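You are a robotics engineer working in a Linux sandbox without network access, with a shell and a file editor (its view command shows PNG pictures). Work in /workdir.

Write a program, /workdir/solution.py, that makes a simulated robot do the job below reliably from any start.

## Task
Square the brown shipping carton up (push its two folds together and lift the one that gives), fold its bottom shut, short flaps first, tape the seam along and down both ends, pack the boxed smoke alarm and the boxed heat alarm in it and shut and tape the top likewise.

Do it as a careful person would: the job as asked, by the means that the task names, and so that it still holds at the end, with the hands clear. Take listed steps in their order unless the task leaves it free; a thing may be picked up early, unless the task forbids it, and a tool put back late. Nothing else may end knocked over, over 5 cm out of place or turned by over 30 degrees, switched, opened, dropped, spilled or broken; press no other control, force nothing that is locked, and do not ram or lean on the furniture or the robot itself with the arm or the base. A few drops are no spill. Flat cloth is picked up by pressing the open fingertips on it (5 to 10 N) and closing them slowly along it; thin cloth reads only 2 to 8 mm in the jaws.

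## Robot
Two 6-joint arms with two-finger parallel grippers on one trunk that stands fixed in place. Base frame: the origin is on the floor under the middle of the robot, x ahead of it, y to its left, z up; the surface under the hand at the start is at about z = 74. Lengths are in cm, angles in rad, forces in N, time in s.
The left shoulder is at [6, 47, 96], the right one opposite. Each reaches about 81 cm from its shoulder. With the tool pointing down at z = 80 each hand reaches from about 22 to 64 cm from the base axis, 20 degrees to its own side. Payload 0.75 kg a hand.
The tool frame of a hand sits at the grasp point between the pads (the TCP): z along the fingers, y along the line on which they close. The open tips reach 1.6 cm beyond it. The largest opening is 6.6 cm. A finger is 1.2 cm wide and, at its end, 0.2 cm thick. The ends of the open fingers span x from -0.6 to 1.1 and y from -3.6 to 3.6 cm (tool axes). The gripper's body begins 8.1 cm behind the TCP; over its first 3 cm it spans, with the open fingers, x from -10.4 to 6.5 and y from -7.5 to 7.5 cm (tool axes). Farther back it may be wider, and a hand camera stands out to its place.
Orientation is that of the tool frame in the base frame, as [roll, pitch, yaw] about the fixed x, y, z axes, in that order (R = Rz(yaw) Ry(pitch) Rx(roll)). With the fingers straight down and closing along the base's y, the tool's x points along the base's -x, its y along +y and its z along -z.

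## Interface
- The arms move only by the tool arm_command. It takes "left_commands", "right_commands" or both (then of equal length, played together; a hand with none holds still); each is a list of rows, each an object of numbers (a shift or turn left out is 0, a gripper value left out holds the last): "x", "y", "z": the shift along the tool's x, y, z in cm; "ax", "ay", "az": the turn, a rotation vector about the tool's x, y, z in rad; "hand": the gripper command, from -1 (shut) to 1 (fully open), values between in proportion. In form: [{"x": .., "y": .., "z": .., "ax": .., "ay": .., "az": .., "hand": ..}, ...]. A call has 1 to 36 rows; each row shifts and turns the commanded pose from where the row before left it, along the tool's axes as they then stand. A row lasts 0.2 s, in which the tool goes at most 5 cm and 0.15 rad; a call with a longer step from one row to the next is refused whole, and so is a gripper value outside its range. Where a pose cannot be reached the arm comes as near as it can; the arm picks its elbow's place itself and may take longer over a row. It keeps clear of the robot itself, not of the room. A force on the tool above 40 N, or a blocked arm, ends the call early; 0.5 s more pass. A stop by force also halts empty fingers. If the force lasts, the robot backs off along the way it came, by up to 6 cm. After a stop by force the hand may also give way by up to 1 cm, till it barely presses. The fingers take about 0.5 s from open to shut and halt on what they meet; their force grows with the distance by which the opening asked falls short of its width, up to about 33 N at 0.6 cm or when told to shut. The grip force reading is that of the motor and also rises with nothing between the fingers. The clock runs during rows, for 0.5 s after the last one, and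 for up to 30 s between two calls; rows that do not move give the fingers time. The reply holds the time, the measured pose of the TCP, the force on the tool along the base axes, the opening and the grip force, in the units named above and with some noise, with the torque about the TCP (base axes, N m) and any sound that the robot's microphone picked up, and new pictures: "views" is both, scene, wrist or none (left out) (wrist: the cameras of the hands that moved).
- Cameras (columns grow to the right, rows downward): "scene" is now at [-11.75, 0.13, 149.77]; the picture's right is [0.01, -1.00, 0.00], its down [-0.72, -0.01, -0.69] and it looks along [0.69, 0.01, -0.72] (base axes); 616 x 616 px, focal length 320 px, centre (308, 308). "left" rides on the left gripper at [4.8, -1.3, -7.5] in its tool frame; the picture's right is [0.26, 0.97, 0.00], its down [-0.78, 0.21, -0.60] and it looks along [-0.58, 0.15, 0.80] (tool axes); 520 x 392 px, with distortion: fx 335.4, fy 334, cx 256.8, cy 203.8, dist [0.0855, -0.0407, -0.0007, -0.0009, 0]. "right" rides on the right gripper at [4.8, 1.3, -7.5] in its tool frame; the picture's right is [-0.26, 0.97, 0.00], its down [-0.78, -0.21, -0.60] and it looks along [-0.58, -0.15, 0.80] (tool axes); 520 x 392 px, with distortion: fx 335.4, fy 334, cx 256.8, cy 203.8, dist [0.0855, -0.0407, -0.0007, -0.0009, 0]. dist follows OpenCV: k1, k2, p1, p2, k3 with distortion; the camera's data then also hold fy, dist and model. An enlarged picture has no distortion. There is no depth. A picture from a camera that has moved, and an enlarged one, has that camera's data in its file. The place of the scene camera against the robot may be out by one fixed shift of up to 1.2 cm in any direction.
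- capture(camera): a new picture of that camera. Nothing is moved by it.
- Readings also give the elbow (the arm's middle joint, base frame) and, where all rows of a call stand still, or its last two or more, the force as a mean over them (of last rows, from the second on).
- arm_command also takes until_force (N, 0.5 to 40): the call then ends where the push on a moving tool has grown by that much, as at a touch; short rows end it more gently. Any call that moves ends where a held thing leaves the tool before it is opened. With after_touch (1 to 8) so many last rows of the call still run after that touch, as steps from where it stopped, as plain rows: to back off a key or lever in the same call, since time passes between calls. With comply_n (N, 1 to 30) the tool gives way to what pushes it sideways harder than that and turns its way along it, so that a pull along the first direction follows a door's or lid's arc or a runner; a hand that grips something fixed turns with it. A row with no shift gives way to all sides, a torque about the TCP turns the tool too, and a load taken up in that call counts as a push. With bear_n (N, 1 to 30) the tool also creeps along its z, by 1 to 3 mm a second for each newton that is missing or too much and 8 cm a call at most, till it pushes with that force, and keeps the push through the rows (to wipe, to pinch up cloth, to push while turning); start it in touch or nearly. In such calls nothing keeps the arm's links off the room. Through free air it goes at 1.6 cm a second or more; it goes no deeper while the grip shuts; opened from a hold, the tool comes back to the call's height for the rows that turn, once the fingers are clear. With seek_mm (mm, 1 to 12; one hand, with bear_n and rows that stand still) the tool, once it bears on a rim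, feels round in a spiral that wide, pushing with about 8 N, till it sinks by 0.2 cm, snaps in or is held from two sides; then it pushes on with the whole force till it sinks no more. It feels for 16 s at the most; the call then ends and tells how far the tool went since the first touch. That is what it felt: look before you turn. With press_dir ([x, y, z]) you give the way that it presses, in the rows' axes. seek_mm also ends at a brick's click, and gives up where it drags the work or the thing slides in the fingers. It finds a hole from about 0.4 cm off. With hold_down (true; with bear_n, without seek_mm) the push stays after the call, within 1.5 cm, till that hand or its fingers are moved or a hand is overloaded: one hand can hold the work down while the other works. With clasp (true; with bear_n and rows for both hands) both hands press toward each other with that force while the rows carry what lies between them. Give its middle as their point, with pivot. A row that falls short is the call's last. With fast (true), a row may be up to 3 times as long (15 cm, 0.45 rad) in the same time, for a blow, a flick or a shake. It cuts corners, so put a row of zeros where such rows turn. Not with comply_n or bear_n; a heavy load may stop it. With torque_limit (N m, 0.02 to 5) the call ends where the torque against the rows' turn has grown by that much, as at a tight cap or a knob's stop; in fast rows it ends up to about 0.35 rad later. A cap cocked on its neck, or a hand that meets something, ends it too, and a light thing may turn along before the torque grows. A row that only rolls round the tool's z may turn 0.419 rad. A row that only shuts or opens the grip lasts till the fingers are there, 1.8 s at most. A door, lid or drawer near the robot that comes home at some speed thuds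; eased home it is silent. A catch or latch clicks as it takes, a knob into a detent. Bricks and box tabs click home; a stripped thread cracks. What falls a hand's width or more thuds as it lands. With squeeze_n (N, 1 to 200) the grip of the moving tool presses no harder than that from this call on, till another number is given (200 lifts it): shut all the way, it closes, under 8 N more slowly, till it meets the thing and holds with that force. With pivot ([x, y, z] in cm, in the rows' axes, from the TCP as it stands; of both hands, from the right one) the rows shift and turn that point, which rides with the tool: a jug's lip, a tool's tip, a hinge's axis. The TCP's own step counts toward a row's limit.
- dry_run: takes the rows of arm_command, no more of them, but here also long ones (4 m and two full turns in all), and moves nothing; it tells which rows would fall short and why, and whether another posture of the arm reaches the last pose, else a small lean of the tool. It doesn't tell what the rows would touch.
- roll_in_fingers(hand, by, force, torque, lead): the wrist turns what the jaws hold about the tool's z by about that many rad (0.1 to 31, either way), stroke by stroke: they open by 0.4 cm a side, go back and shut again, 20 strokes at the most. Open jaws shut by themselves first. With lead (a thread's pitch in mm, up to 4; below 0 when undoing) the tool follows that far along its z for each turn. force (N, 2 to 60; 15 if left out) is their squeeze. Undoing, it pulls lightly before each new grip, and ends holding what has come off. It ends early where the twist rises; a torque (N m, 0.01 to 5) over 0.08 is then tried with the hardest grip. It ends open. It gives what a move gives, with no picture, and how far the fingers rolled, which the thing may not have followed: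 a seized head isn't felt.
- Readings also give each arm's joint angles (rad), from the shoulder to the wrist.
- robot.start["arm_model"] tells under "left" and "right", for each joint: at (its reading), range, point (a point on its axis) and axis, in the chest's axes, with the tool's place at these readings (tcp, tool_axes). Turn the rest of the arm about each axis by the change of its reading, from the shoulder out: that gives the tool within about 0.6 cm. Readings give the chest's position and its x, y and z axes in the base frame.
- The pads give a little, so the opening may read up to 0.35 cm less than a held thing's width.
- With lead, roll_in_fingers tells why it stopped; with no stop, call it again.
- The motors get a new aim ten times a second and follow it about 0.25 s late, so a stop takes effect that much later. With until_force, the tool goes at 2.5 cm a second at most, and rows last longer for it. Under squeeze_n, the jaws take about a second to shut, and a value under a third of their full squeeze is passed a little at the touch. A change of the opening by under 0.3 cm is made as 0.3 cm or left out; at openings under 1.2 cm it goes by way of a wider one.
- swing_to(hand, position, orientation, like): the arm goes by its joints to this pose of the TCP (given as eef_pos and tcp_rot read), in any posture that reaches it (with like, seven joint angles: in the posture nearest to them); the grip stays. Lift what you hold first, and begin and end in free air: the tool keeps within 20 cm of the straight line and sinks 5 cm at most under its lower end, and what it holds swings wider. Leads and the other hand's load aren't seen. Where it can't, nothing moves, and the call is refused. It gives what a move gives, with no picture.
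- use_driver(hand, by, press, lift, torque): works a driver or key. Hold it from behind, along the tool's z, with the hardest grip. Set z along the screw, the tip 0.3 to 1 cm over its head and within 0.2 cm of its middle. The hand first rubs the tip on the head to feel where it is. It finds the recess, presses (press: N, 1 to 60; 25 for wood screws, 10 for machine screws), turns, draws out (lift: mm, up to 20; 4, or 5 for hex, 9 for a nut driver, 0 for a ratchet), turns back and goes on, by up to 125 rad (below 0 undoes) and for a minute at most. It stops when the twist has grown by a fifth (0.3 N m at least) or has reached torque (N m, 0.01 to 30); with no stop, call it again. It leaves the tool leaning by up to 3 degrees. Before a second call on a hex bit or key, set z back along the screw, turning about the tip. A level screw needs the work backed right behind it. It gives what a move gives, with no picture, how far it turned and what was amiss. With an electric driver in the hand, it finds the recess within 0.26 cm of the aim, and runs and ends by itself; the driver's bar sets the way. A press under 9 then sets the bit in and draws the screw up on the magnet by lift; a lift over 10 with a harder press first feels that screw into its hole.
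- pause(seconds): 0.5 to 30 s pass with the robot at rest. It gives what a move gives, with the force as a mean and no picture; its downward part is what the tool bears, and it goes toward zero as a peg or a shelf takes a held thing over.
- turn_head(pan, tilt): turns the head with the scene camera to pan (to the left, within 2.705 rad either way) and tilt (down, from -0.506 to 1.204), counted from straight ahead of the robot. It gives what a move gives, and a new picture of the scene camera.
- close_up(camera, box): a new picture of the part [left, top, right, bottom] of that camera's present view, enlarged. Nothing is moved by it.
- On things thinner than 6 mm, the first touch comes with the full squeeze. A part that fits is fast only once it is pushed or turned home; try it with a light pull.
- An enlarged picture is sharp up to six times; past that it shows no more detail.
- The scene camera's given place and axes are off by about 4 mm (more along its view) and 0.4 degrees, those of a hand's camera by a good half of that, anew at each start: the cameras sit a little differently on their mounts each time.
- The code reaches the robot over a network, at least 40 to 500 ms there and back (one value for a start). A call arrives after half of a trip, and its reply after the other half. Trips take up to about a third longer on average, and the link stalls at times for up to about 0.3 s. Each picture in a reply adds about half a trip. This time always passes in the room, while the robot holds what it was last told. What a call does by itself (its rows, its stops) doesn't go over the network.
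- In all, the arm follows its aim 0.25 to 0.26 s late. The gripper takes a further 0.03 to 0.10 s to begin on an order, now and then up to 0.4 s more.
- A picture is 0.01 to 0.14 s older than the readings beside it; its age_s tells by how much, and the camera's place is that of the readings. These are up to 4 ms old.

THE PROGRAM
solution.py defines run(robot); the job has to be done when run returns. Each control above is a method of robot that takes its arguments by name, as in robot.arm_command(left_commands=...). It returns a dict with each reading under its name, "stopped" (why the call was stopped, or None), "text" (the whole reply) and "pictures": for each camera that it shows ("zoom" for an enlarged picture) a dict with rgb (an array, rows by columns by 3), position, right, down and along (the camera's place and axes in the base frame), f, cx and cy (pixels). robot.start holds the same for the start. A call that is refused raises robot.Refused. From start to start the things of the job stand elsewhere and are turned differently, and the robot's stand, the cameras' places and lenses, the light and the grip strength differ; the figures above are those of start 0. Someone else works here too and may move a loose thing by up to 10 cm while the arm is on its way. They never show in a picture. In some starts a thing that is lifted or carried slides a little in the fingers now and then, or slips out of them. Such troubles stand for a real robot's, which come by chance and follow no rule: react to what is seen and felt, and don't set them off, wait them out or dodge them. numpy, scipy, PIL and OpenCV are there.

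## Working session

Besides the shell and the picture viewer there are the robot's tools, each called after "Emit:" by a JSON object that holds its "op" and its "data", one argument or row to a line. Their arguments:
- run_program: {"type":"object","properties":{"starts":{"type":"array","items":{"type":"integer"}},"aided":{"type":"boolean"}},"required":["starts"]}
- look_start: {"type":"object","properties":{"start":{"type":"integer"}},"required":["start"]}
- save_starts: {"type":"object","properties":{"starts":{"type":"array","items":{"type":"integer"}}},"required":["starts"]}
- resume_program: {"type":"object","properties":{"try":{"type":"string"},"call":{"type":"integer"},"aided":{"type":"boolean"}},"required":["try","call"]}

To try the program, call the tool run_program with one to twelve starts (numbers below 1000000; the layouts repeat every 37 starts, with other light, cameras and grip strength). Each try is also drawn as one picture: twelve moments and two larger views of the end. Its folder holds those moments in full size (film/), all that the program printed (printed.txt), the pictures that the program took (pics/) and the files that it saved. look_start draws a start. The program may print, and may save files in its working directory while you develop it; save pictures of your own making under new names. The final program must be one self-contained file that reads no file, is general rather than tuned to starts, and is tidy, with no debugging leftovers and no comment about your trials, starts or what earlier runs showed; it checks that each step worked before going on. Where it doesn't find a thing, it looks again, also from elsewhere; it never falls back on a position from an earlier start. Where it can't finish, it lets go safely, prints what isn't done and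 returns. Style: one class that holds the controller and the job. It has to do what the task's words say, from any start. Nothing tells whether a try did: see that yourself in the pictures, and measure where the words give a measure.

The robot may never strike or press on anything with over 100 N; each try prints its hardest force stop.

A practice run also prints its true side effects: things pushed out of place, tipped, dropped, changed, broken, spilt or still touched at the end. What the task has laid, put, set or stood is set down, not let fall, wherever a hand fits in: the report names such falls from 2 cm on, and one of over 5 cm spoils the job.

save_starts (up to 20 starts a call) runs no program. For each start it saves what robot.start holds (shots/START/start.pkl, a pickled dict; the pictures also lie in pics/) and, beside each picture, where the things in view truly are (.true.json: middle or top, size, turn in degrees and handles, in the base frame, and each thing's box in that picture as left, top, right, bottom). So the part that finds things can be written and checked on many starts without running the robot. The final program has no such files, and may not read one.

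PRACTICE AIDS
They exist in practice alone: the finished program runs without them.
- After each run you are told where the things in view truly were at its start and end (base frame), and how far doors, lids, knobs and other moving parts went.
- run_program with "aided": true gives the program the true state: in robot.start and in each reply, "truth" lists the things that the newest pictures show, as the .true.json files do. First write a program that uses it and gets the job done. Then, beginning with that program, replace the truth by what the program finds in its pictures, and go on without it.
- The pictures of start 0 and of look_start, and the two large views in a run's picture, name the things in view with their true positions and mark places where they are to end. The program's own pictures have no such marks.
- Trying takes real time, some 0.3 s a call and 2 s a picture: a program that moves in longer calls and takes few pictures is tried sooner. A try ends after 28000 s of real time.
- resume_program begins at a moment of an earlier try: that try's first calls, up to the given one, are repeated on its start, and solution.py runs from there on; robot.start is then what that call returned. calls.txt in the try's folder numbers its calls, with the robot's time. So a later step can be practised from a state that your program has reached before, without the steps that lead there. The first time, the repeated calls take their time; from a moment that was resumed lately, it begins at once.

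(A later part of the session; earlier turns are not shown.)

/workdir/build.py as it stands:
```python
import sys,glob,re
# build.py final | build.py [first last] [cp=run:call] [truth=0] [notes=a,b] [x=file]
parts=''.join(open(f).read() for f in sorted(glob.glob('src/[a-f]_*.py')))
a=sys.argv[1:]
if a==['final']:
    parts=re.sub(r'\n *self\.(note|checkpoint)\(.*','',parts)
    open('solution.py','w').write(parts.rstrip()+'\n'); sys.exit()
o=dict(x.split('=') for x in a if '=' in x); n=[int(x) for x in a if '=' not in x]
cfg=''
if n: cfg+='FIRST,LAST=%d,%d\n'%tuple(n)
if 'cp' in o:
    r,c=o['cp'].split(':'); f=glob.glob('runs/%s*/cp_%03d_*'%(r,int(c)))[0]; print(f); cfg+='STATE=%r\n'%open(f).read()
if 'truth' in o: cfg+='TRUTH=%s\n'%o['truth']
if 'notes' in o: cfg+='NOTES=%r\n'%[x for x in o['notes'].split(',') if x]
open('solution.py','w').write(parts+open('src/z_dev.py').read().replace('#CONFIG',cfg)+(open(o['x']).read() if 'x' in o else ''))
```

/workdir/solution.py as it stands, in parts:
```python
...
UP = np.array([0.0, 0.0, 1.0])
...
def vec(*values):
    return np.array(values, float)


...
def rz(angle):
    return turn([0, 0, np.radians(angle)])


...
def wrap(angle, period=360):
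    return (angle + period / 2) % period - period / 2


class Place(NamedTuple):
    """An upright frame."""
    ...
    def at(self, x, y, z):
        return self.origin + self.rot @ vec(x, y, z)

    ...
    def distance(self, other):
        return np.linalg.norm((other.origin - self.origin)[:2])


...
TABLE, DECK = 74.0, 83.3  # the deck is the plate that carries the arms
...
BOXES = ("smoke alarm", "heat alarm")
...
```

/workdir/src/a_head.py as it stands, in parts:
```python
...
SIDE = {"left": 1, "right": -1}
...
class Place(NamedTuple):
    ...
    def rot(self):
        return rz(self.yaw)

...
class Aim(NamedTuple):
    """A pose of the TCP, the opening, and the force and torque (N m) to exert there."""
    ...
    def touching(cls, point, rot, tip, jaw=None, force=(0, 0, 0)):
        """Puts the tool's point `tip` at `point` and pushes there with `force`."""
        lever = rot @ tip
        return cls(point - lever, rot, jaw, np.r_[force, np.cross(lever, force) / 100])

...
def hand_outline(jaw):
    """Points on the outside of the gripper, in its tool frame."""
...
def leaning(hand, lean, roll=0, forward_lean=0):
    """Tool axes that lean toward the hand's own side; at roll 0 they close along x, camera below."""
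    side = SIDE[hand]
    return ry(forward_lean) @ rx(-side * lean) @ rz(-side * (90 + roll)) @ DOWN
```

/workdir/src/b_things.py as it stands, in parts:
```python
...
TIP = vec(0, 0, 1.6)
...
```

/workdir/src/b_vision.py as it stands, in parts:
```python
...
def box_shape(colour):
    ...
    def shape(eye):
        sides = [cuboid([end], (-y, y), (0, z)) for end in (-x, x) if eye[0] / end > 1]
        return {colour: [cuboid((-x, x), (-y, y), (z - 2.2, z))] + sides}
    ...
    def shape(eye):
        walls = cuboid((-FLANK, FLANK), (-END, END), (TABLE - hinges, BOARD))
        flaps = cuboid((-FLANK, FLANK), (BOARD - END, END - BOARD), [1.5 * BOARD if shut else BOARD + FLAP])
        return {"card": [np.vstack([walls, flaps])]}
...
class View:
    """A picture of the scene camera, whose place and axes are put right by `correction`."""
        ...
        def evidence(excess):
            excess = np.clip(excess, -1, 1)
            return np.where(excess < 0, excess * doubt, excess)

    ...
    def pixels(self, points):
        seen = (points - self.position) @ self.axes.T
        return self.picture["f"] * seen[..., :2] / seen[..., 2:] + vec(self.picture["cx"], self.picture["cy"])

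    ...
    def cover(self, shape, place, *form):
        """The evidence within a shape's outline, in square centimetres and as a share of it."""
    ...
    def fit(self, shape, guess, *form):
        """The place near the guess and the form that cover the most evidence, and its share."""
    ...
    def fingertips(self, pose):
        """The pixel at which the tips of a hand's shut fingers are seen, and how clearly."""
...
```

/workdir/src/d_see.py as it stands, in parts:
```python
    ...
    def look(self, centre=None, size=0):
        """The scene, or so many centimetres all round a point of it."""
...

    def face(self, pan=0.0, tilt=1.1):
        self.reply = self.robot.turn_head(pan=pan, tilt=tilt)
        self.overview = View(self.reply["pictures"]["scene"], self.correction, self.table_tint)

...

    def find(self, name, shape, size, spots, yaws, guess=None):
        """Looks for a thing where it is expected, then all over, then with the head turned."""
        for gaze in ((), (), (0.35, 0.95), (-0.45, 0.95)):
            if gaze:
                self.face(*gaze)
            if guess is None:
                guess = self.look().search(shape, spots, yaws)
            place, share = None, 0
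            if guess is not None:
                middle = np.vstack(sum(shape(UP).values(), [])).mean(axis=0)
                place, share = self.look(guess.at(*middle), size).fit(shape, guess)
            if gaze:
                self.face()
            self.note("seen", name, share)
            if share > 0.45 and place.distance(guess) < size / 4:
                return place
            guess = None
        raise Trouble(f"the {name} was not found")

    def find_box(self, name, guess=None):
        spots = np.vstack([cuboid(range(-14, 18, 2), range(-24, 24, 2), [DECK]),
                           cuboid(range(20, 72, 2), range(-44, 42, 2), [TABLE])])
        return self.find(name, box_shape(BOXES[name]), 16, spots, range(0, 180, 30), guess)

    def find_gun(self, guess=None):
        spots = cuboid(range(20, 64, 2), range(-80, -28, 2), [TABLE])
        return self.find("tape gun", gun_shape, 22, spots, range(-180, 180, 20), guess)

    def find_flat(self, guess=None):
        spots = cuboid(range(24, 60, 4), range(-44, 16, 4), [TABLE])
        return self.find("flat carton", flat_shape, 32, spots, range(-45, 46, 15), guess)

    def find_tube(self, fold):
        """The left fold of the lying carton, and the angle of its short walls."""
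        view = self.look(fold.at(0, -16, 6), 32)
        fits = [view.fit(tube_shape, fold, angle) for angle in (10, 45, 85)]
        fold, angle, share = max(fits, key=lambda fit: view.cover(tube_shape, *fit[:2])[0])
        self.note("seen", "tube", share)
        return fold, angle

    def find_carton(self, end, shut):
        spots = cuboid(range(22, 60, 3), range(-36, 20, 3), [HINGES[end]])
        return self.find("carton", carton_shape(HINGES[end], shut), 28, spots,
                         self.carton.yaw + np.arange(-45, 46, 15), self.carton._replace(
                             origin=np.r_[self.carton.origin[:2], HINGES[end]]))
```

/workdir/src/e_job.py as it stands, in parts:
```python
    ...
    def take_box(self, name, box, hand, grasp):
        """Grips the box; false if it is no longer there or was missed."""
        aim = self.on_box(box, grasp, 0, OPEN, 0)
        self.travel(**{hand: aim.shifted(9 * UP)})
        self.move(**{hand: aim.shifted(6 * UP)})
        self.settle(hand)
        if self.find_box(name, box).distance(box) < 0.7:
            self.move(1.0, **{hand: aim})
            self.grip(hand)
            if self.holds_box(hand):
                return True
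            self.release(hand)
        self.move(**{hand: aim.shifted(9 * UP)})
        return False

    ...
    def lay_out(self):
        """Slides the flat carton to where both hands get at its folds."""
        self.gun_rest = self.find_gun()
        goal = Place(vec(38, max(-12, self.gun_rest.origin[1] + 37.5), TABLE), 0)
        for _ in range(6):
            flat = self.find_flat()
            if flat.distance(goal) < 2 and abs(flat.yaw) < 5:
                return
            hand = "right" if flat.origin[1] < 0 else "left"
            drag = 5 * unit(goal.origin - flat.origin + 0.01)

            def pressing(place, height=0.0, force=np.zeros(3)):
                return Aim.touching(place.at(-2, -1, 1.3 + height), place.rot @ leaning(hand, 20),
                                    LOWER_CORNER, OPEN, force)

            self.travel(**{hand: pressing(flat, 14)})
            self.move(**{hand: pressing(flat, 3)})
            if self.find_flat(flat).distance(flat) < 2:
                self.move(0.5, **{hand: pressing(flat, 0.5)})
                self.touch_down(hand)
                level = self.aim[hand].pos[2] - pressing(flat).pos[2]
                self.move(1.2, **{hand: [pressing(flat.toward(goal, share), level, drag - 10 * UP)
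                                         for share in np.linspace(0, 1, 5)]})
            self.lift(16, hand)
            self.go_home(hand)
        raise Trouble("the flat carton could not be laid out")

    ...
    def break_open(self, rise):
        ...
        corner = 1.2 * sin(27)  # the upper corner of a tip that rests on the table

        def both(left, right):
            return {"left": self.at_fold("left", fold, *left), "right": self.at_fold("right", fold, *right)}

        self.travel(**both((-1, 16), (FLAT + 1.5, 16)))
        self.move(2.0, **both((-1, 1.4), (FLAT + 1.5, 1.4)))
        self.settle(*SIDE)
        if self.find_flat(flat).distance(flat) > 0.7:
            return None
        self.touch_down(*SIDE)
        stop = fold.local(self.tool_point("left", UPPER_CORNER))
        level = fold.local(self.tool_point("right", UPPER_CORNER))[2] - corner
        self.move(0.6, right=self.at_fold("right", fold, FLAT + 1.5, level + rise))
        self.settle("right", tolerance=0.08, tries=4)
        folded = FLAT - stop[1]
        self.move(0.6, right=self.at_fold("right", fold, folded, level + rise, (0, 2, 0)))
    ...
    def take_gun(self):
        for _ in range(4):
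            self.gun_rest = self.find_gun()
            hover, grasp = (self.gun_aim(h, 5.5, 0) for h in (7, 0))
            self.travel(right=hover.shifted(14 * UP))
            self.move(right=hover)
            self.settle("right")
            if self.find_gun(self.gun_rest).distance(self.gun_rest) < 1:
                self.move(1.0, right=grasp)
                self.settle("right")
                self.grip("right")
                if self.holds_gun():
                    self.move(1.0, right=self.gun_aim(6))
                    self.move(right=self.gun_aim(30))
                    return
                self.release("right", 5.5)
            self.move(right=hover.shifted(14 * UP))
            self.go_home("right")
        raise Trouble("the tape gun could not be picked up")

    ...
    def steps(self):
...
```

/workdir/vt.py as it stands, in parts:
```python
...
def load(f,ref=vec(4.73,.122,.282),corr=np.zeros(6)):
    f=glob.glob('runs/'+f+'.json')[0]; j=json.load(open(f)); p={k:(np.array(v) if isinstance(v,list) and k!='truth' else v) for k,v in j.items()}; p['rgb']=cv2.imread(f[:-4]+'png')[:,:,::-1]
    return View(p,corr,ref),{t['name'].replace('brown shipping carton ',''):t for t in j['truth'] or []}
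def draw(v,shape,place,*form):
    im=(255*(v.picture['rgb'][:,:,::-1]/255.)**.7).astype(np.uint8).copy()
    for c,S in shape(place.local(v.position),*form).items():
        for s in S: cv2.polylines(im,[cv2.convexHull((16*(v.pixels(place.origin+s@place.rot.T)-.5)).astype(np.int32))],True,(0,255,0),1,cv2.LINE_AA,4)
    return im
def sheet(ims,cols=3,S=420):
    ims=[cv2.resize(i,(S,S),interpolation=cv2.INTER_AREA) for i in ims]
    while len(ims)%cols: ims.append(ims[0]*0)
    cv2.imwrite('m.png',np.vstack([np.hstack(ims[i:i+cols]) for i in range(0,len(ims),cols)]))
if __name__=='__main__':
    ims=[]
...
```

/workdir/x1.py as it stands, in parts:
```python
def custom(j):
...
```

View /workdir/m.png

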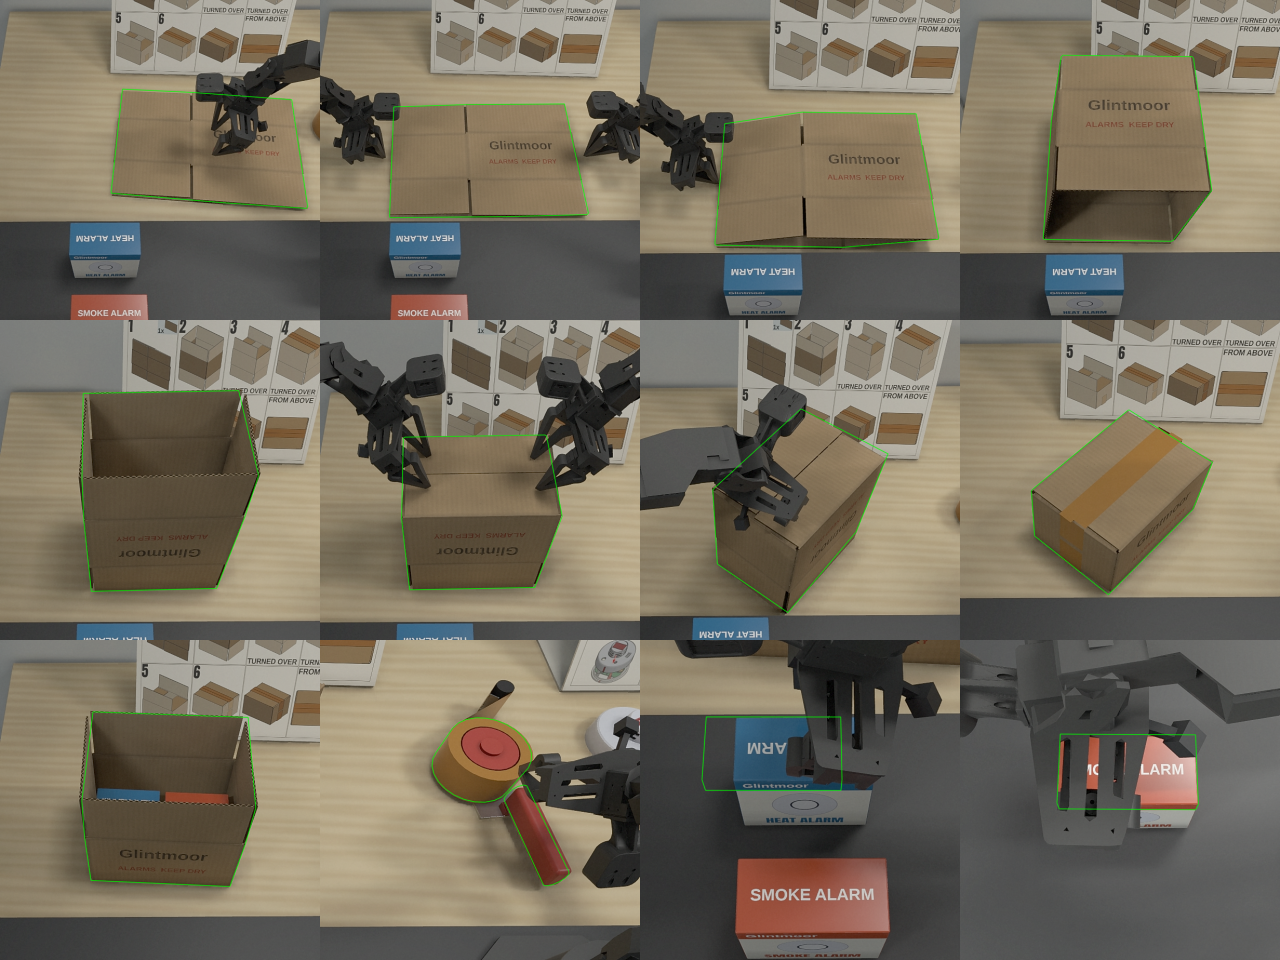

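```bash
cd /workdir && python3 - <<'E'
s=open('src/d_see.py').read()
s=s.replace('''                middle = np.vstack(sum(shape(UP).values(), [])).mean(axis=0)
                place, share = self.look(guess.at(*middle), size).fit(shape, guess)
''','''                place, share = self.look_at(shape, guess).fit(shape, guess)
''')
s=s.replace("def find(self, name, shape, size, spots, yaws, guess=None):","def find(self, name, shape, spots, yaws, guess=None):")
s=s.replace("place.distance(guess) < size / 4","place.distance(guess) < 5")
s=s.replace('''    def face(self''','''    def look_at(self, shape, place):
        points = np.vstack(sum(shape(UP).values(), []))
        low, high = points.min(axis=0), points.max(axis=0)
        return self.look(place.at(*(low + high) / 2), np.linalg.norm(high - low) / 2 + 7)

    def face(self''')
s=s.replace('''            self.note("seen", name, share)
''','''            self.note("seen", name, place, share)
''')
s=s.replace('''    def find_box(self''','''    def still_there(self, shape, place):
        """Whether a thing is where it was found, as far as a hand next to it lets that be seen."""
        view = self.look_at(shape, place)
        best = view.fit(shape, place)[0]
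        (area, share), (best_area, _) = view.cover(shape, place), view.cover(shape, best)
        self.note("still", place, best, area, best_area, share)
        return share > 0.05 and (best_area < 1.1 * area + 2 and best_area < area + 25 or best.distance(place) < 0.5)

    def find_box(self''')
s=s.replace("box_shape(BOXES[name]), 16, spots","box_shape(BOXES[name]), spots").replace("gun_shape, 22, spots","gun_shape, spots").replace("flat_shape, 32, spots","flat_shape, spots").replace("shut), 28, spots","shut), spots")
s=s.replace('self.note("seen", "tube", share)','self.note("seen", "tube", fold, share, angle)')
s=s.replace("def find_box(self, name, guess=None)","def find_box(self, name)").replace("range(0, 180, 30), guess)","range(0, 180, 30))")
s=s.replace("def find_gun(self, guess=None)","def find_gun(self)").replace("range(-180, 180, 20), guess)","range(-180, 180, 20))")
s=s.replace("def find_flat(self, guess=None)","def find_flat(self)").replace("range(-45, 46, 15), guess)","range(-45, 46, 15))")
open('src/d_see.py','w').write(s)
s=open('src/e_job.py').read()
s=s.replace("if self.find_box(name, box).distance(box) < 0.7:","if self.still_there(box_shape(BOXES[name]), box):")
s=s.replace("if self.find_flat(flat).distance(flat) < 2:","if self.still_there(flat_shape, flat):")
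s=s.replace("if self.find_flat(flat).distance(flat) > 0.7:","if not self.still_there(flat_shape, flat):")
s=s.replace("if self.find_gun(self.gun_rest).distance(self.gun_rest) < 1:","if self.still_there(gun_shape, self.gun_rest):")
open('src/e_job.py','w').write(s)
E
cat > src/z_dev.py <<'E'

# ============================================================================ DEV
import sys, base64, json, pickle, time, traceback
np.set_printoptions(precision=2, suppress=True, linewidth=170)
STATE, FIRST, LAST, NOTES, LOUD = None, 0, 99, True, False
#CONFIG


def fmt(x):
    if isinstance(x, Place): return '(%.1f %.1f %.1f|%.0f)' % (*x.origin, x.yaw)
    if isinstance(x, (float, np.floating)): return '%.2f' % x
    return str(x)


def log(*a, loud=False):
    s = ' '.join(map(fmt, a)); open('log.txt', 'a').write(s + '\n')
    if loud or LOUD: print(s)


class Counting:
    def __init__(self, robot, n):
        self._r, self.n, self.start, self.Refused, self.heard, self.T, self.pic = robot, n, robot.start, robot.Refused, [], {}, None

    def __getattr__(self, name):
        def call(**kw):
            self.n += 1
            r = getattr(self._r, name)(**kw)
            if r.get('pictures'):
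                self.pic = next(iter(r['pictures'].values())); self.truth = r.get('truth') or []
                self.T = {t['name'].replace('brown shipping carton ', ''): t for t in self.truth}
            for l in r['text'].split('\n'):
                if l.startswith('heard'):
                    self.heard.append(l[7:])
                    if set(l[7:].replace(',', ' ').split()) - {'rip', 'snap'}: log('  HEARD', self.n, l[:100], loud=True)
                elif name not in ('dry_run', 'capture', 'close_up', 'turn_head') and not l.startswith(('hardest', 'stops so', 'time', 'left_', 'right_', 'chest', 'head', 'left joints', 'right joints', 'truth')) and l.strip():
                    log('  TEXT', self.n, l[:200], loud=True)
            return r
        return call


def true_place(T, name, guess):
    if name in BOXES:
        t = T['boxed ' + name]; return Place(vec(*t['centre'][:2], t['foot_top_z'][0]), guess.yaw + wrap(t['yaw'] - guess.yaw, 180))
    if name == 'tape gun':
        t = T['red tape gun']; return Place(vec(*t['centre'][:2], TABLE), t['yaw'])
    if name == 'carton': return true_carton(T, guess)
    t = T['inside']; p = Place(vec(*t['top'][:2], TABLE), t['yaw'] + 90)
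    return Place(p.at(5.7, 12 if name == 'tube' else -8.5, 0), p.yaw)


class Dev(CartonPacker):
    def save(self, tag, **more):
        cam, name = self.robot.pic, 'g%03d_%s' % (self.robot.n, tag.replace(' ', '_'))
        cv2.imwrite(name + '.png', cam['rgb'][:, :, ::-1])
        json.dump({k: (v.tolist() if hasattr(v, 'tolist') else v) for k, v in cam.items() if k != 'rgb'} | {'truth': self.robot.truth, 'corr': self.correction.tolist(), 'tint': self.table_tint.tolist(), 'read': {k: v for k, v in self.reply.items() if k.startswith(('left', 'right'))}} | more, open(name + '.json', 'w'))

    def state(self):
        T = self.robot.T; g = lambda n, k='now': T.get(n, {}).get(k)
        try: c = fmt(true_carton(T, self.carton))
        except Exception: c = ''
        r = lambda x: '-' if x is None else '%.0f' % x
        return f"| {c} wall {r(g('left wall'))} B {' '.join(r(g(n + ' bottom flap')) for n in ('left', 'right', 'front', 'back'))} T {' '.join(r(g(n + ' top flap')) for n in ('left', 'right', 'front', 'back'))}"

    def note(self, tag, *a, loud=False):
        s = ''
        if tag == 'seen':
            if a[1] is not None:
                self.save(a[0], place=[*a[1].origin, a[1].yaw])
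                try:
                    t = true_place(self.robot.T, a[0], a[1]); e = (a[1].origin - t.origin)[:2]; s = 'ERR %.2f %.2f %.1f' % (*e, wrap(a[1].yaw - t.yaw))
                    loud = np.abs(e).max() > 1 and a[2] > 0.45
                    if a[0] in ('carton', 'tube'): s += ' ' + self.state()
                except Exception: pass
        elif tag == 'still': self.save(tag, place=[*a[0].origin, a[0].yaw])
        elif tag not in ('roll', 'calibrated') and (NOTES is True or any(tag.startswith(n) for n in NOTES) or tag in ('end', 'failed')):
            self.look(self.carton.origin if self.carton else vec(38, -10, 80), 30); self.save(tag); s = self.state()
        log(self.robot.n, tag, *a, ' '.join(self.robot.heard), s, loud=loud); self.robot.heard.clear()

    def checkpoint(self, tag):
        st = {k: v for k, v in self.__dict__.items() if k not in ('robot', 'reply', 'overview')}
        plain = lambda v: ({'_t': type(v).__name__, 'v': tuple(v)} if isinstance(v, (Aim, Place)) else {k: plain(x) for k, x in v.items()} if isinstance(v, dict) else v)
        open('cp_%03d_%s.b64' % (self.robot.n, tag.replace(' ', '_')), 'wb').write(base64.b64encode(pickle.dumps((self.robot.n, plain(st)))))
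        log('==', self.robot.n, 't=%.0f' % self.reply['time'], tag)


def true_carton(T, guess):
    yaws = [np.degrees(np.arctan2(t['axis'][1], t['axis'][0])) for n, t in T.items() if 'flap' in n and n[0] in 'fb']
    yaws = yaws or [np.degrees(np.arctan2(t['axis'][1], t['axis'][0])) + 90 for n, t in T.items() if 'flap' in n]
    yaw = guess.yaw + np.mean([wrap(y + 90 - guess.yaw, 180) for y in yaws])
    walls = {n: np.array(T[n]['centre']) for n in ('left wall', 'right wall', 'back wall', 'brown shipping carton') if n in T}
    for a, b in (('left wall', 'right wall'), ('back wall', 'brown shipping carton')):
        if a in walls and b in walls: return Place((walls[a] + walls[b]) / 2, yaw)
    cs = []
    for n, w in walls.items():
        d = rz(yaw) @ (vec(0, 12.17, 0) if n[0] in 'lr' else vec(8.67, 0, 0))
        cs.append(min((w + d, w - d), key=lambda c: np.linalg.norm((c - guess.origin)[:2])))
    return Place(np.mean(cs, axis=0), yaw)


def run(robot):
    n, st = pickle.loads(base64.b64decode(STATE)) if STATE else (0, {})
    job = Dev(Counting(robot, n))
    rich = lambda v: ({'Aim': Aim, 'Place': Place}[v['_t']](*v['v']) if '_t' in v else {k: rich(x) for k, x in v.items()}) if isinstance(v, dict) else v
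    job.__dict__.update(rich(st))
    try:
        if 'custom' in globals(): return custom(job)
        for i, (name, step) in enumerate(job.steps()):
            if FIRST <= i <= LAST:
                job.checkpoint('%d %s' % (i, name)); step()
        job.checkpoint('%d end' % (LAST + 1)); job.note('end', loud=True)
    except Exception:
        log('FAILED', repr(sys.exc_info()[1])[:200], [f'{f.name}:{f.lineno}' for f in traceback.extract_tb(sys.exc_info()[2])][1:], loud=True); job.note('failed', loud=True)
E
sed -i "s/^if 'truth' in o:.*/if 'loud' in o: cfg+='LOUD=True\\\\n'/" build.py; cat build.py | tail -5; python3 build.py && python3 -c "exec(open('solution.py').read())"
```

```text
if 'cp' in o:
    r,c=o['cp'].split(':'); f=glob.glob('runs/%s*/cp_%03d_*'%(r,int(c)))[0]; print(f); cfg+='STATE=%r\n'%open(f).read()
if 'loud' in o: cfg+='LOUD=True\n'
if 'notes' in o: cfg+='NOTES=%r\n'%[x for x in o['notes'].split(',') if x]
open('solution.py','w').write(parts+open('src/z_dev.py').read().replace('#CONFIG',cfg)+(open(o['x']).read() if 'x' in o else ''))
```

Emit:
{"op": "run_program", "data": {
  "starts": [0,5,12],
  "aided": true
}}

```text
start 0: the program ran to its end; ended at 30 s after 23 calls; force stops 1, the hardest at 53 N; side effects: sh smoke is still touched; picture: runs/063_start0/film.png
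truly, at the start (base frame, cm): boxed smoke alarm middle [31.4, 16.4, 79.2], turned 143.0 degrees; brown shipping carton inside top [33.3, -10.5, 82.8], turned -90.0 degrees; boxed heat alarm middle [49.1, 19.3, 79.2], turned 123.0 degrees; brown shipping carton left bottom flap middle [28.8, -7.0, 74.9], turned to 0.0 degrees (shut 90.0, open 0.0); brown shipping carton front bottom flap middle [28.4, -10.5, 74.2], turned to 0.0 degrees (shut 90.0, open 0.0); brown shipping carton left wall middle [39.0, -7.0, 74.9], turned to 2.0 degrees (shut 90.0, open 0.0); brown shipping carton back bottom flap middle [28.4, -27.5, 75.2], turned to 0.0 degrees (shut 90.0, open 0.0); brown shipping carton back wall middle [39.0, -27.5, 75.2], turned to 178.0 degrees (shut 90.0, open 0.0); brown shipping carton left top flap middle [49.2, -7.0, 74.9], turned to 0.0 degrees (shut 90.0, open 0.0); brown shipping carton front top flap middle [49.6, -10.5, 74.2], turned to 0.0 degrees (shut 90.0, open 0.0); brown shipping carton back top flap middle [49.6, -27.5, 75.2], turned to 0.0 degrees (shut 90.0, open 0.0)
truly, at the end (base frame, cm): brown shipping carton middle [39.0, -10.5, 74.2], turned -90.0 degrees; boxed smoke alarm middle [31.9, 15.9, 79.2], turned 144.0 degrees; brown shipping carton inside top [33.3, -10.5, 82.8], turned -90.0 degrees; boxed heat alarm middle [49.1, 19.3, 79.2], turned 123.0 degrees; brown shipping carton left bottom flap middle [28.8, -7.0, 74.9], turned to 0.0 degrees (shut 90.0, open 0.0); brown shipping carton left wall middle [39.0, -7.0, 74.9], turned to 2.0 degrees (shut 90.0, open 0.0); brown shipping carton front bottom flap middle [28.4, -10.5, 74.2], turned to 0.0 degrees (shut 90.0, open 0.0); brown shipping carton left top flap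 middle [49.2, -7.0, 74.9], turned to 0.0 degrees (shut 90.0, open 0.0); brown shipping carton front top flap middle [49.6, -10.5, 74.2], turned to 0.0 degrees (shut 90.0, open 0.0); brown shipping carton back bottom flap middle [28.4, -27.5, 75.2], turned to 0.0 degrees (shut 90.0, open 0.0); brown shipping carton right wall middle [39.0, -31.0, 74.5], turned to 2.0 degrees (shut 90.0, open 0.0); brown shipping carton back wall middle [39.0, -27.5, 75.2], turned to 178.0 degrees (shut 90.0, open 0.0); red tape gun middle [42.4, -53.8, 76.9], turned 5.0 degrees; brown shipping carton back top flap middle [49.6, -27.5, 75.2], turned to 0.0 degrees (shut 90.0, open 0.0)
truly, parts that move: brown shipping carton left bottom flap turns from 90 (shut) to 0 (open) degrees: 0 at the start, 0 to 0 on the way, 0 at the end; brown shipping carton front bottom flap turns from 90 (shut) to 0 (open) degrees: 0 at the start, 0 to 0 on the way, 0 at the end; brown shipping carton left wall turns from 90 (shut) to 0 (open) degrees: 2 at the start, 2 to 2 on the way, 2 at the end; brown shipping carton back bottom flap turns from 90 (shut) to 0 (open) degrees: 0 at the start, 0 to 0 on the way, 0 at the end; brown shipping carton back wall turns from 90 (shut) to 0 (open) degrees: 178 at the start, 178 to 178 on the way, 178 at the end; brown shipping carton left top flap turns from 90 (shut) to 0 (open) degrees: 0 at the start, 0 to 0 on the way, 0 at the end; brown shipping carton front top flap turns from 90 (shut) to 0 (open) degrees: 0 at the start, 0 to 0 on the way, 0 at the end; brown shipping carton back top flap turns from 90 (shut) to 0 (open) degrees: 0 at the start, 0 to 0 on the way, 0 at the end
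15 seen smoke alarm (31.3 14.5 74.0|142) 0.51  ERR -0.12 -1.86 -0.6
17 seen heat alarm (47.8 17.8 74.0|112) 0.59  ERR -1.35 -1.49 -10.9
  TEXT 22 stopped in row 6 (left hand): the force on the tool passed its limit at 53 N (the readings are from after the stop); the commanded pose is now the measured one
FAILED Stopped('stopped in row 6 (left hand): the force on the tool passed its limit at 53 N (the readings are from after the stop); the commanded pose is now the measured one') ['park_boxes:719', 'take_box:689', 'move:470', 'play:439', 'after_stop:450']
23 failed  |  wall 2 B 0 - 0 0 T 0 - 0 0

start 5: the program ran to its end; ended at 39 s after 28 calls; force stops 0; side effects: none; picture: runs/063_start5/film.png
truly, at the start (base frame, cm): brown shipping carton middle [34.3, -24.0, 74.2], turned -62.0 degrees; boxed smoke alarm middle [30.8, 4.6, 79.2], turned 70.0 degrees; brown shipping carton inside top [29.3, -26.7, 82.8], turned -62.0 degrees; boxed heat alarm middle [48.6, 4.4, 79.2], turned 162.0 degrees; brown shipping carton back wall middle [42.3, -39.0, 75.2], turned to 178.0 degrees (shut 90.0, open 0.0); brown shipping carton back bottom flap middle [32.9, -44.0, 75.2], turned to 0.0 degrees (shut 90.0, open 0.0); brown shipping carton back top flap middle [51.7, -34.1, 75.2], turned to -0.0 degrees (shut 90.0, open 0.0); brown shipping carton left top flap middle [41.7, -16.1, 74.9], turned to 0.0 degrees (shut 90.0, open 0.0); red tape gun middle [42.4, -63.8, 76.9], turned 5.0 degrees; brown shipping carton left wall middle [32.7, -20.9, 74.9], turned to 2.0 degrees (shut 90.0, open 0.0); brown shipping carton front bottom flap middle [24.9, -29.0, 74.2], turned to 0.0 degrees (shut 90.0, open 0.0); brown shipping carton front top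 flap middle [43.7, -19.0, 74.2], turned to 0.0 degrees (shut 90.0, open 0.0); brown shipping carton left bottom flap middle [23.6, -25.7, 74.9], turned to 0.0 degrees (shut 90.0, open 0.0); carton leaflet middle [72.3, -32.0, 87.3], turned -100.0 degrees
truly, at the end (base frame, cm): brown shipping carton middle [34.3, -24.0, 74.2], turned -62.0 degrees; boxed smoke alarm middle [30.8, 4.6, 79.2], turned 70.0 degrees; brown shipping carton inside top [29.3, -26.7, 82.8], turned -62.0 degrees; boxed heat alarm middle [48.6, 4.4, 79.2], turned 162.0 degrees; brown shipping carton back bottom flap middle [32.9, -44.0, 75.2], turned to 0.0 degrees (shut 90.0, open 0.0); brown shipping carton back wall middle [42.3, -39.0, 75.2], turned to 178.0 degrees (shut 90.0, open 0.0); brown shipping carton front bottom flap middle [24.9, -29.0, 74.2], turned to 0.0 degrees (shut 90.0, open 0.0); brown shipping carton left bottom flap middle [23.6, -25.7, 74.9], turned to 0.0 degrees (shut 90.0, open 0.0); brown shipping carton left wall middle [32.7, -20.9, 74.9], turned to 2.0 degrees (shut 90.0, open 0.0); brown shipping carton back top flap middle [51.7, -34.1, 75.2], turned to -0.0 degrees (shut 90.0, open 0.0)
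truly, parts that move: brown shipping carton back wall turns from 90 (shut) to 0 (open) degrees: 178 at the start, 178 to 178 on the way, 178 at the end; brown shipping carton back bottom flap turns from 90 (shut) to 0 (open) degrees: 0 at the start, 0 to 0 on the way, 0 at the end; brown shipping carton back top flap turns from 90 (shut) to 0 (open) degrees: -0 at the start, -0 to -0 on the way, -0 at the end; brown shipping carton left top flap turns from 90 (shut) to 0 (open) degrees: 0 at the start, 0 to 0 on the way, 0 at the end; brown shipping carton left wall turns from 90 (shut) to 0 (open) degrees: 2 at the start, 2 to 2 on the way, 2 at the end; brown shipping carton front bottom flap turns from 90 (shut) to 0 (open) degrees: 0 at the start, 0 to 0 on the way, 0 at the end; brown shipping carton front top flap turns from 90 (shut) to 0 (open) degrees: 0 at the start, 0 to 0 on the way, 0 at the end; brown shipping carton left bottom flap turns from 90 (shut) to 0 (open) degrees: 0 at the start, 0 to 0 on the way, 0 at the end
FAILED Trouble('the heat alarm was not found') ['park_boxes:711', 'find_box:629', 'find:616']
28 failed  |  wall 2 B 0 - 0 0 T - - - -0

start 12: the program ran to its end; ended at 35 s after 28 calls; force stops 0; side effects: none; picture: runs/063_start12/film.png
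truly, at the start (base frame, cm): brown shipping carton middle [38.1, -1.4, 74.2], turned -72.0 degrees; boxed smoke alarm middle [32.3, 28.4, 79.2], turned 97.0 degrees; brown shipping carton inside top [32.7, -3.1, 82.8], turned -72.0 degrees; boxed heat alarm middle [46.7, 20.5, 79.2], turned 4.0 degrees; brown shipping carton left wall middle [37.0, 2.0, 74.9], turned to 2.0 degrees (shut 90.0, open 0.0); brown shipping carton left bottom flap middle [27.3, -1.2, 74.9], turned to 0.0 degrees (shut 90.0, open 0.0); brown shipping carton front bottom flap middle [28.0, -4.6, 74.2], turned to 0.0 degrees (shut 90.0, open 0.0); brown shipping carton back wall middle [43.3, -17.5, 75.2], turned to 178.0 degrees (shut 90.0, open 0.0); brown shipping carton back bottom flap middle [33.2, -20.8, 75.2], turned to 0.0 degrees (shut 90.0, open 0.0); brown shipping carton left top flap middle [46.7, 5.2, 74.9], turned to 0.0 degrees (shut 90.0, open 0.0); brown shipping carton front top flap middle [48.2, 1.9, 74.2], turned to 0.0 degrees (shut 90.0, open 0.0); brown shipping carton back top flap middle [53.5, -14.2, 75.2], turned to 0.0 degrees (shut 90.0, open 0.0); carton leaflet middle [74.9, -8.7, 87.3], turned -100.0 degrees
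truly, at the end (base frame, cm): brown shipping carton middle [38.1, -1.4, 74.2], turned -72.0 degrees; boxed smoke alarm middle [32.3, 28.4, 79.2], turned 97.0 degrees; brown shipping carton inside top [32.7, -3.1, 82.8], turned -72.0 degrees; boxed heat alarm middle [46.7, 20.5, 79.2], turned 4.0 degrees; red tape gun middle [47.4, -43.8, 76.9], turned 5.0 degrees; brown shipping carton right bottom flap middle [34.7, -24.0, 74.5], turned to -0.0 degrees (shut 90.0, open 0.0); brown shipping carton back bottom flap middle [33.2, -20.8, 75.2], turned to 0.0 degrees (shut 90.0, open 0.0); brown shipping carton right wall middle [44.4, -20.9, 74.5], turned to 2.0 degrees (shut 90.0, open 0.0)
truly, parts that move: brown shipping carton left wall turns from 90 (shut) to 0 (open) degrees: 2 at the start, 2 to 2 on the way, 2 at the end; brown shipping carton left bottom flap turns from 90 (shut) to 0 (open) degrees: 0 at the start, 0 to 0 on the way, 0 at the end; brown shipping carton front bottom flap turns from 90 (shut) to 0 (open) degrees: 0 at the start, 0 to 0 on the way, 0 at the end; brown shipping carton back wall turns from 90 (shut) to 0 (open) degrees: 178 at the start, 178 to 178 on the way, 178 at the end; brown shipping carton back bottom flap turns from 90 (shut) to 0 (open) degrees: 0 at the start, 0 to 0 on the way, 0 at the end; brown shipping carton left top flap turns from 90 (shut) to 0 (open) degrees: 0 at the start, 0 to 0 on the way, 0 at the end; brown shipping carton front top flap turns from 90 (shut) to 0 (open) degrees: 0 at the start, 0 to 0 on the way, 0 at the end; brown shipping carton back top flap turns from 90 (shut) to 0 (open) degrees: 0 at the start, 0 to 0 on the way, 0 at the end
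15 seen smoke alarm (33.4 27.0 74.0|96) 0.58  ERR 1.07 -1.40 -0.8
FAILED Trouble('the heat alarm was not found') ['park_boxes:711', 'find_box:629', 'find:616']
28 failed  |  wall - B - - - 0 T - - - -
```

```bash
cd /workdir && for s in 0 5 12; do cat runs/063_start$s/log.txt | cut -c1-220; done; ls runs/063_start5/pics | head -30; cat > v2.py <<'E'
from vt import *
def loadg(f):
    j=json.load(open(f)); p={k:(np.array(v) if isinstance(v,list) and k!='truth' else v) for k,v in j.items()}; p['rgb']=cv2.imread(f[:-4]+'png')[:,:,::-1]
    return View(p,p['corr'],p['tint']),{t['name'].replace('brown shipping carton ',''):t for t in j['truth'] or []},(Place(p['place'][:3],p['place'][3]) if 'place' in p else None)
if __name__=='__main__':
  ims=[]
  for f in ['063_start0/g015_smoke_alarm','063_start0/g017_heat_alarm','063_start5/g017_heat_alarm','063_start12/g017_heat_alarm']:
    v,T,p=loadg('runs/'+f+'.json'); c='red' if 'smoke' in f else 'blue'
    ims+=[draw(v,box_shape(c),p),cv2.cvtColor((127+127*v.evidence[c]).astype(np.uint8),cv2.COLOR_GRAY2BGR)]
  sheet(ims,4,320)
E
python3 v2.py
```

```text
== 0 t=0 0 getting ready
13 calibrated [ 3.03 -0.37 -3.35  0.23  0.18 -0.19] [ 2.11 -0.38 -0.   -0.76  2.17 -0.18 -1.4   1.48 -0.27  0.66 -0.01  0.14  2.47  0.17 -2.05 -0.26]  
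== 13 t=22 1 setting the boxes aside
15 seen smoke alarm (31.3 14.5 74.0|142) 0.51  ERR -0.12 -1.86 -0.6
17 seen heat alarm (47.8 17.8 74.0|112) 0.59  ERR -1.35 -1.49 -10.9
21 still (31.3 14.5 74.0|142) (31.4 14.6 74.0|141) 33.97 34.59 0.38  
  TEXT 22 stopped in row 6 (left hand): the force on the tool passed its limit at 53 N (the readings are from after the stop); the commanded pose is now the measured one
FAILED Stopped('stopped in row 6 (left hand): the force on the tool passed its limit at 53 N (the readings are from after the stop); the commanded pose is now the measured one') ['park_boxes:719', 'take_box:689', 'move:4
23 failed  |  wall 2 B 0 - 0 0 T 0 - 0 0
== 0 t=0 0 getting ready
13 calibrated [ 3.41 -0.22 -2.54  0.22  0.2  -1.92] [ 1.66 -0.51 -0.13 -0.52  1.7  -0.28 -1.61  1.14 -0.19  0.52  0.06  0.12  2.39 -0.29 -0.65  0.53]  
== 13 t=25 1 setting the boxes aside
15 seen smoke alarm (31.0 4.3 74.0|71) 0.49  ERR 0.23 -0.26 1.3
17 seen heat alarm (48.0 3.2 74.0|160) 0.39  ERR -0.56 -1.21 -1.7
19 seen heat alarm (48.0 3.1 74.0|-21) 0.39  ERR -0.59 -1.28 -2.6
23 seen heat alarm (47.4 3.7 74.0|-19) 0.40  ERR -1.17 -0.74 -0.5
27 seen heat alarm (49.3 3.4 74.0|159) 0.39  ERR 0.75 -1.02 -2.8
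FAILED Trouble('the heat alarm was not found') ['park_boxes:711', 'find_box:629', 'find:616']
28 failed  |  wall 2 B 0 - 0 0 T - - - -0
== 0 t=0 0 getting ready
13 calibrated [ 2.94 -0.8  -3.11  0.07  0.02 -1.38] [ 1.37 -0.57 -2.76 -0.1   1.07 -0.57 -2.95  0.04 -0.1   0.56  0.2   0.46  1.79 -0.23 -3.03  0.41]  
== 13 t=24 1 setting the boxes aside
15 seen smoke alarm (33.4 27.0 74.0|96) 0.58  ERR 1.07 -1.40 -0.8
17 seen heat alarm (47.5 18.9 74.0|3) 0.29  ERR 0.75 -1.63 -0.9
19 seen heat alarm (47.7 18.9 74.0|182) 0.28  ERR 0.98 -1.65 -2.4
23 seen heat alarm (47.2 19.5 74.0|3) 0.27  ERR 0.48 -1.02 -0.8
27 seen heat alarm (48.6 19.0 74.0|2) 0.33  ERR 1.88 -1.53 -1.6
FAILED Trouble('the heat alarm was not found') ['park_boxes:711', 'find_box:629', 'find:616']
28 failed  |  wall - B - - - 0 T - - - -
000_left.json
000_left.png
000_right.json
000_right.png
000_scene.json
000_scene.png
005_scene.json
005_scene.png
007_zoom.json
007_zoom.png
010_zoom.json
010_zoom.png
012_zoom.json
012_zoom.png
015_zoom.json
015_zoom.png
017_scene.json
017_scene.png
018_zoom.json
018_zoom.png
019_scene.json
019_scene.png
020_zoom.json
020_zoom.png
021_scene.json
021_scene.png
022_zoom.json
022_zoom.png
023_scene.json
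023_scene.png
```

View /workdir/m.png

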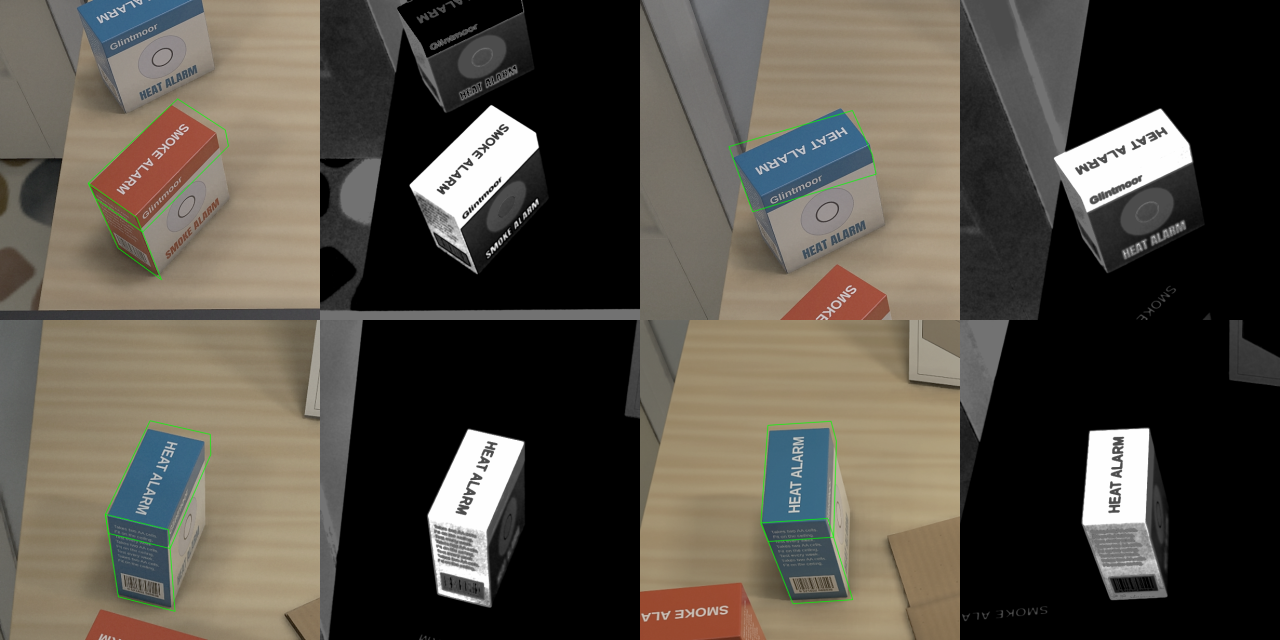

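```bash
cd /workdir && cat runs/063_start5/pics/007_zoom.json | head -c 600; python3 - <<'E'
import cv2,numpy as np
ims=[cv2.imread(f'runs/063_start5/pics/{n}_zoom.png') for n in('007','015')]
cv2.imwrite('m.png',(255*(np.hstack(ims)/255.)**.7).astype(np.uint8))
E
```

```text
{"position": [-13.77, 0.0, 147.44], "right": [0.0003, -1.0, 0.0], "down": [-0.8905, -0.0003, -0.455], "along": [0.455, 0.0001, -0.8905], "f": 1025.0, "cx": 173.1, "cy": 685.3, "age_s": 0.049}
```

View /workdir/m.png

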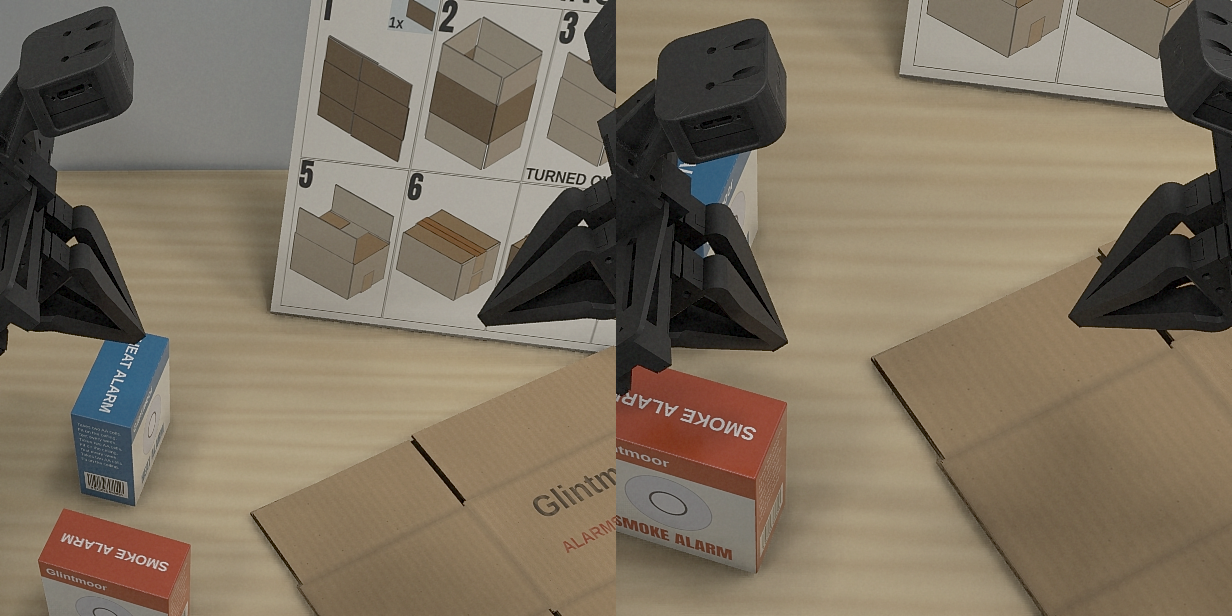

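```bash
cd /workdir && cat > v3.py <<'E'
from v2 import *
ims=[]
tint=np.array(json.load(open('runs/063_start5/g015_smoke_alarm.json'))['tint'])
for n,(x,sp,z) in (('007',(33,10,104)),('015',(31,7,91))):
    p={k:np.array(v) for k,v in json.load(open(f'runs/063_start5/pics/{n}_zoom.json')).items()}; p['rgb']=cv2.imread(f'runs/063_start5/pics/{n}_zoom.png')[:,:,::-1]
    v=View(p,np.zeros(6),tint); im=cv2.cvtColor((127+127*v.evidence['dark']).astype(np.uint8),cv2.COLOR_GRAY2BGR)
    for h,s in SIDE.items():
        a=Aim.touching(vec(x,-8+s*sp,z),leaning(h,45),TIP,0)
        cv2.polylines(im,[cv2.convexHull(v.pixels(a.pos+hand_outline(0)[:24]@a.rot.T).astype(np.int32))],True,(0,255,0))
        px,m=v.fingertips(a); print(px-v.pixels(a.pos+a.rot@TIP),m); cv2.circle(im,tuple(px.astype(int).tolist()),3,(0,0,255))
    ims.append(im)
sheet(ims,2,616)
E
python3 v3.py
```

```text
[-40.  15.] 0.65002203
[9. 3.] 0.68796605
[-58.  26.] 0.66910243
[21. -3.] 0.6213207
```

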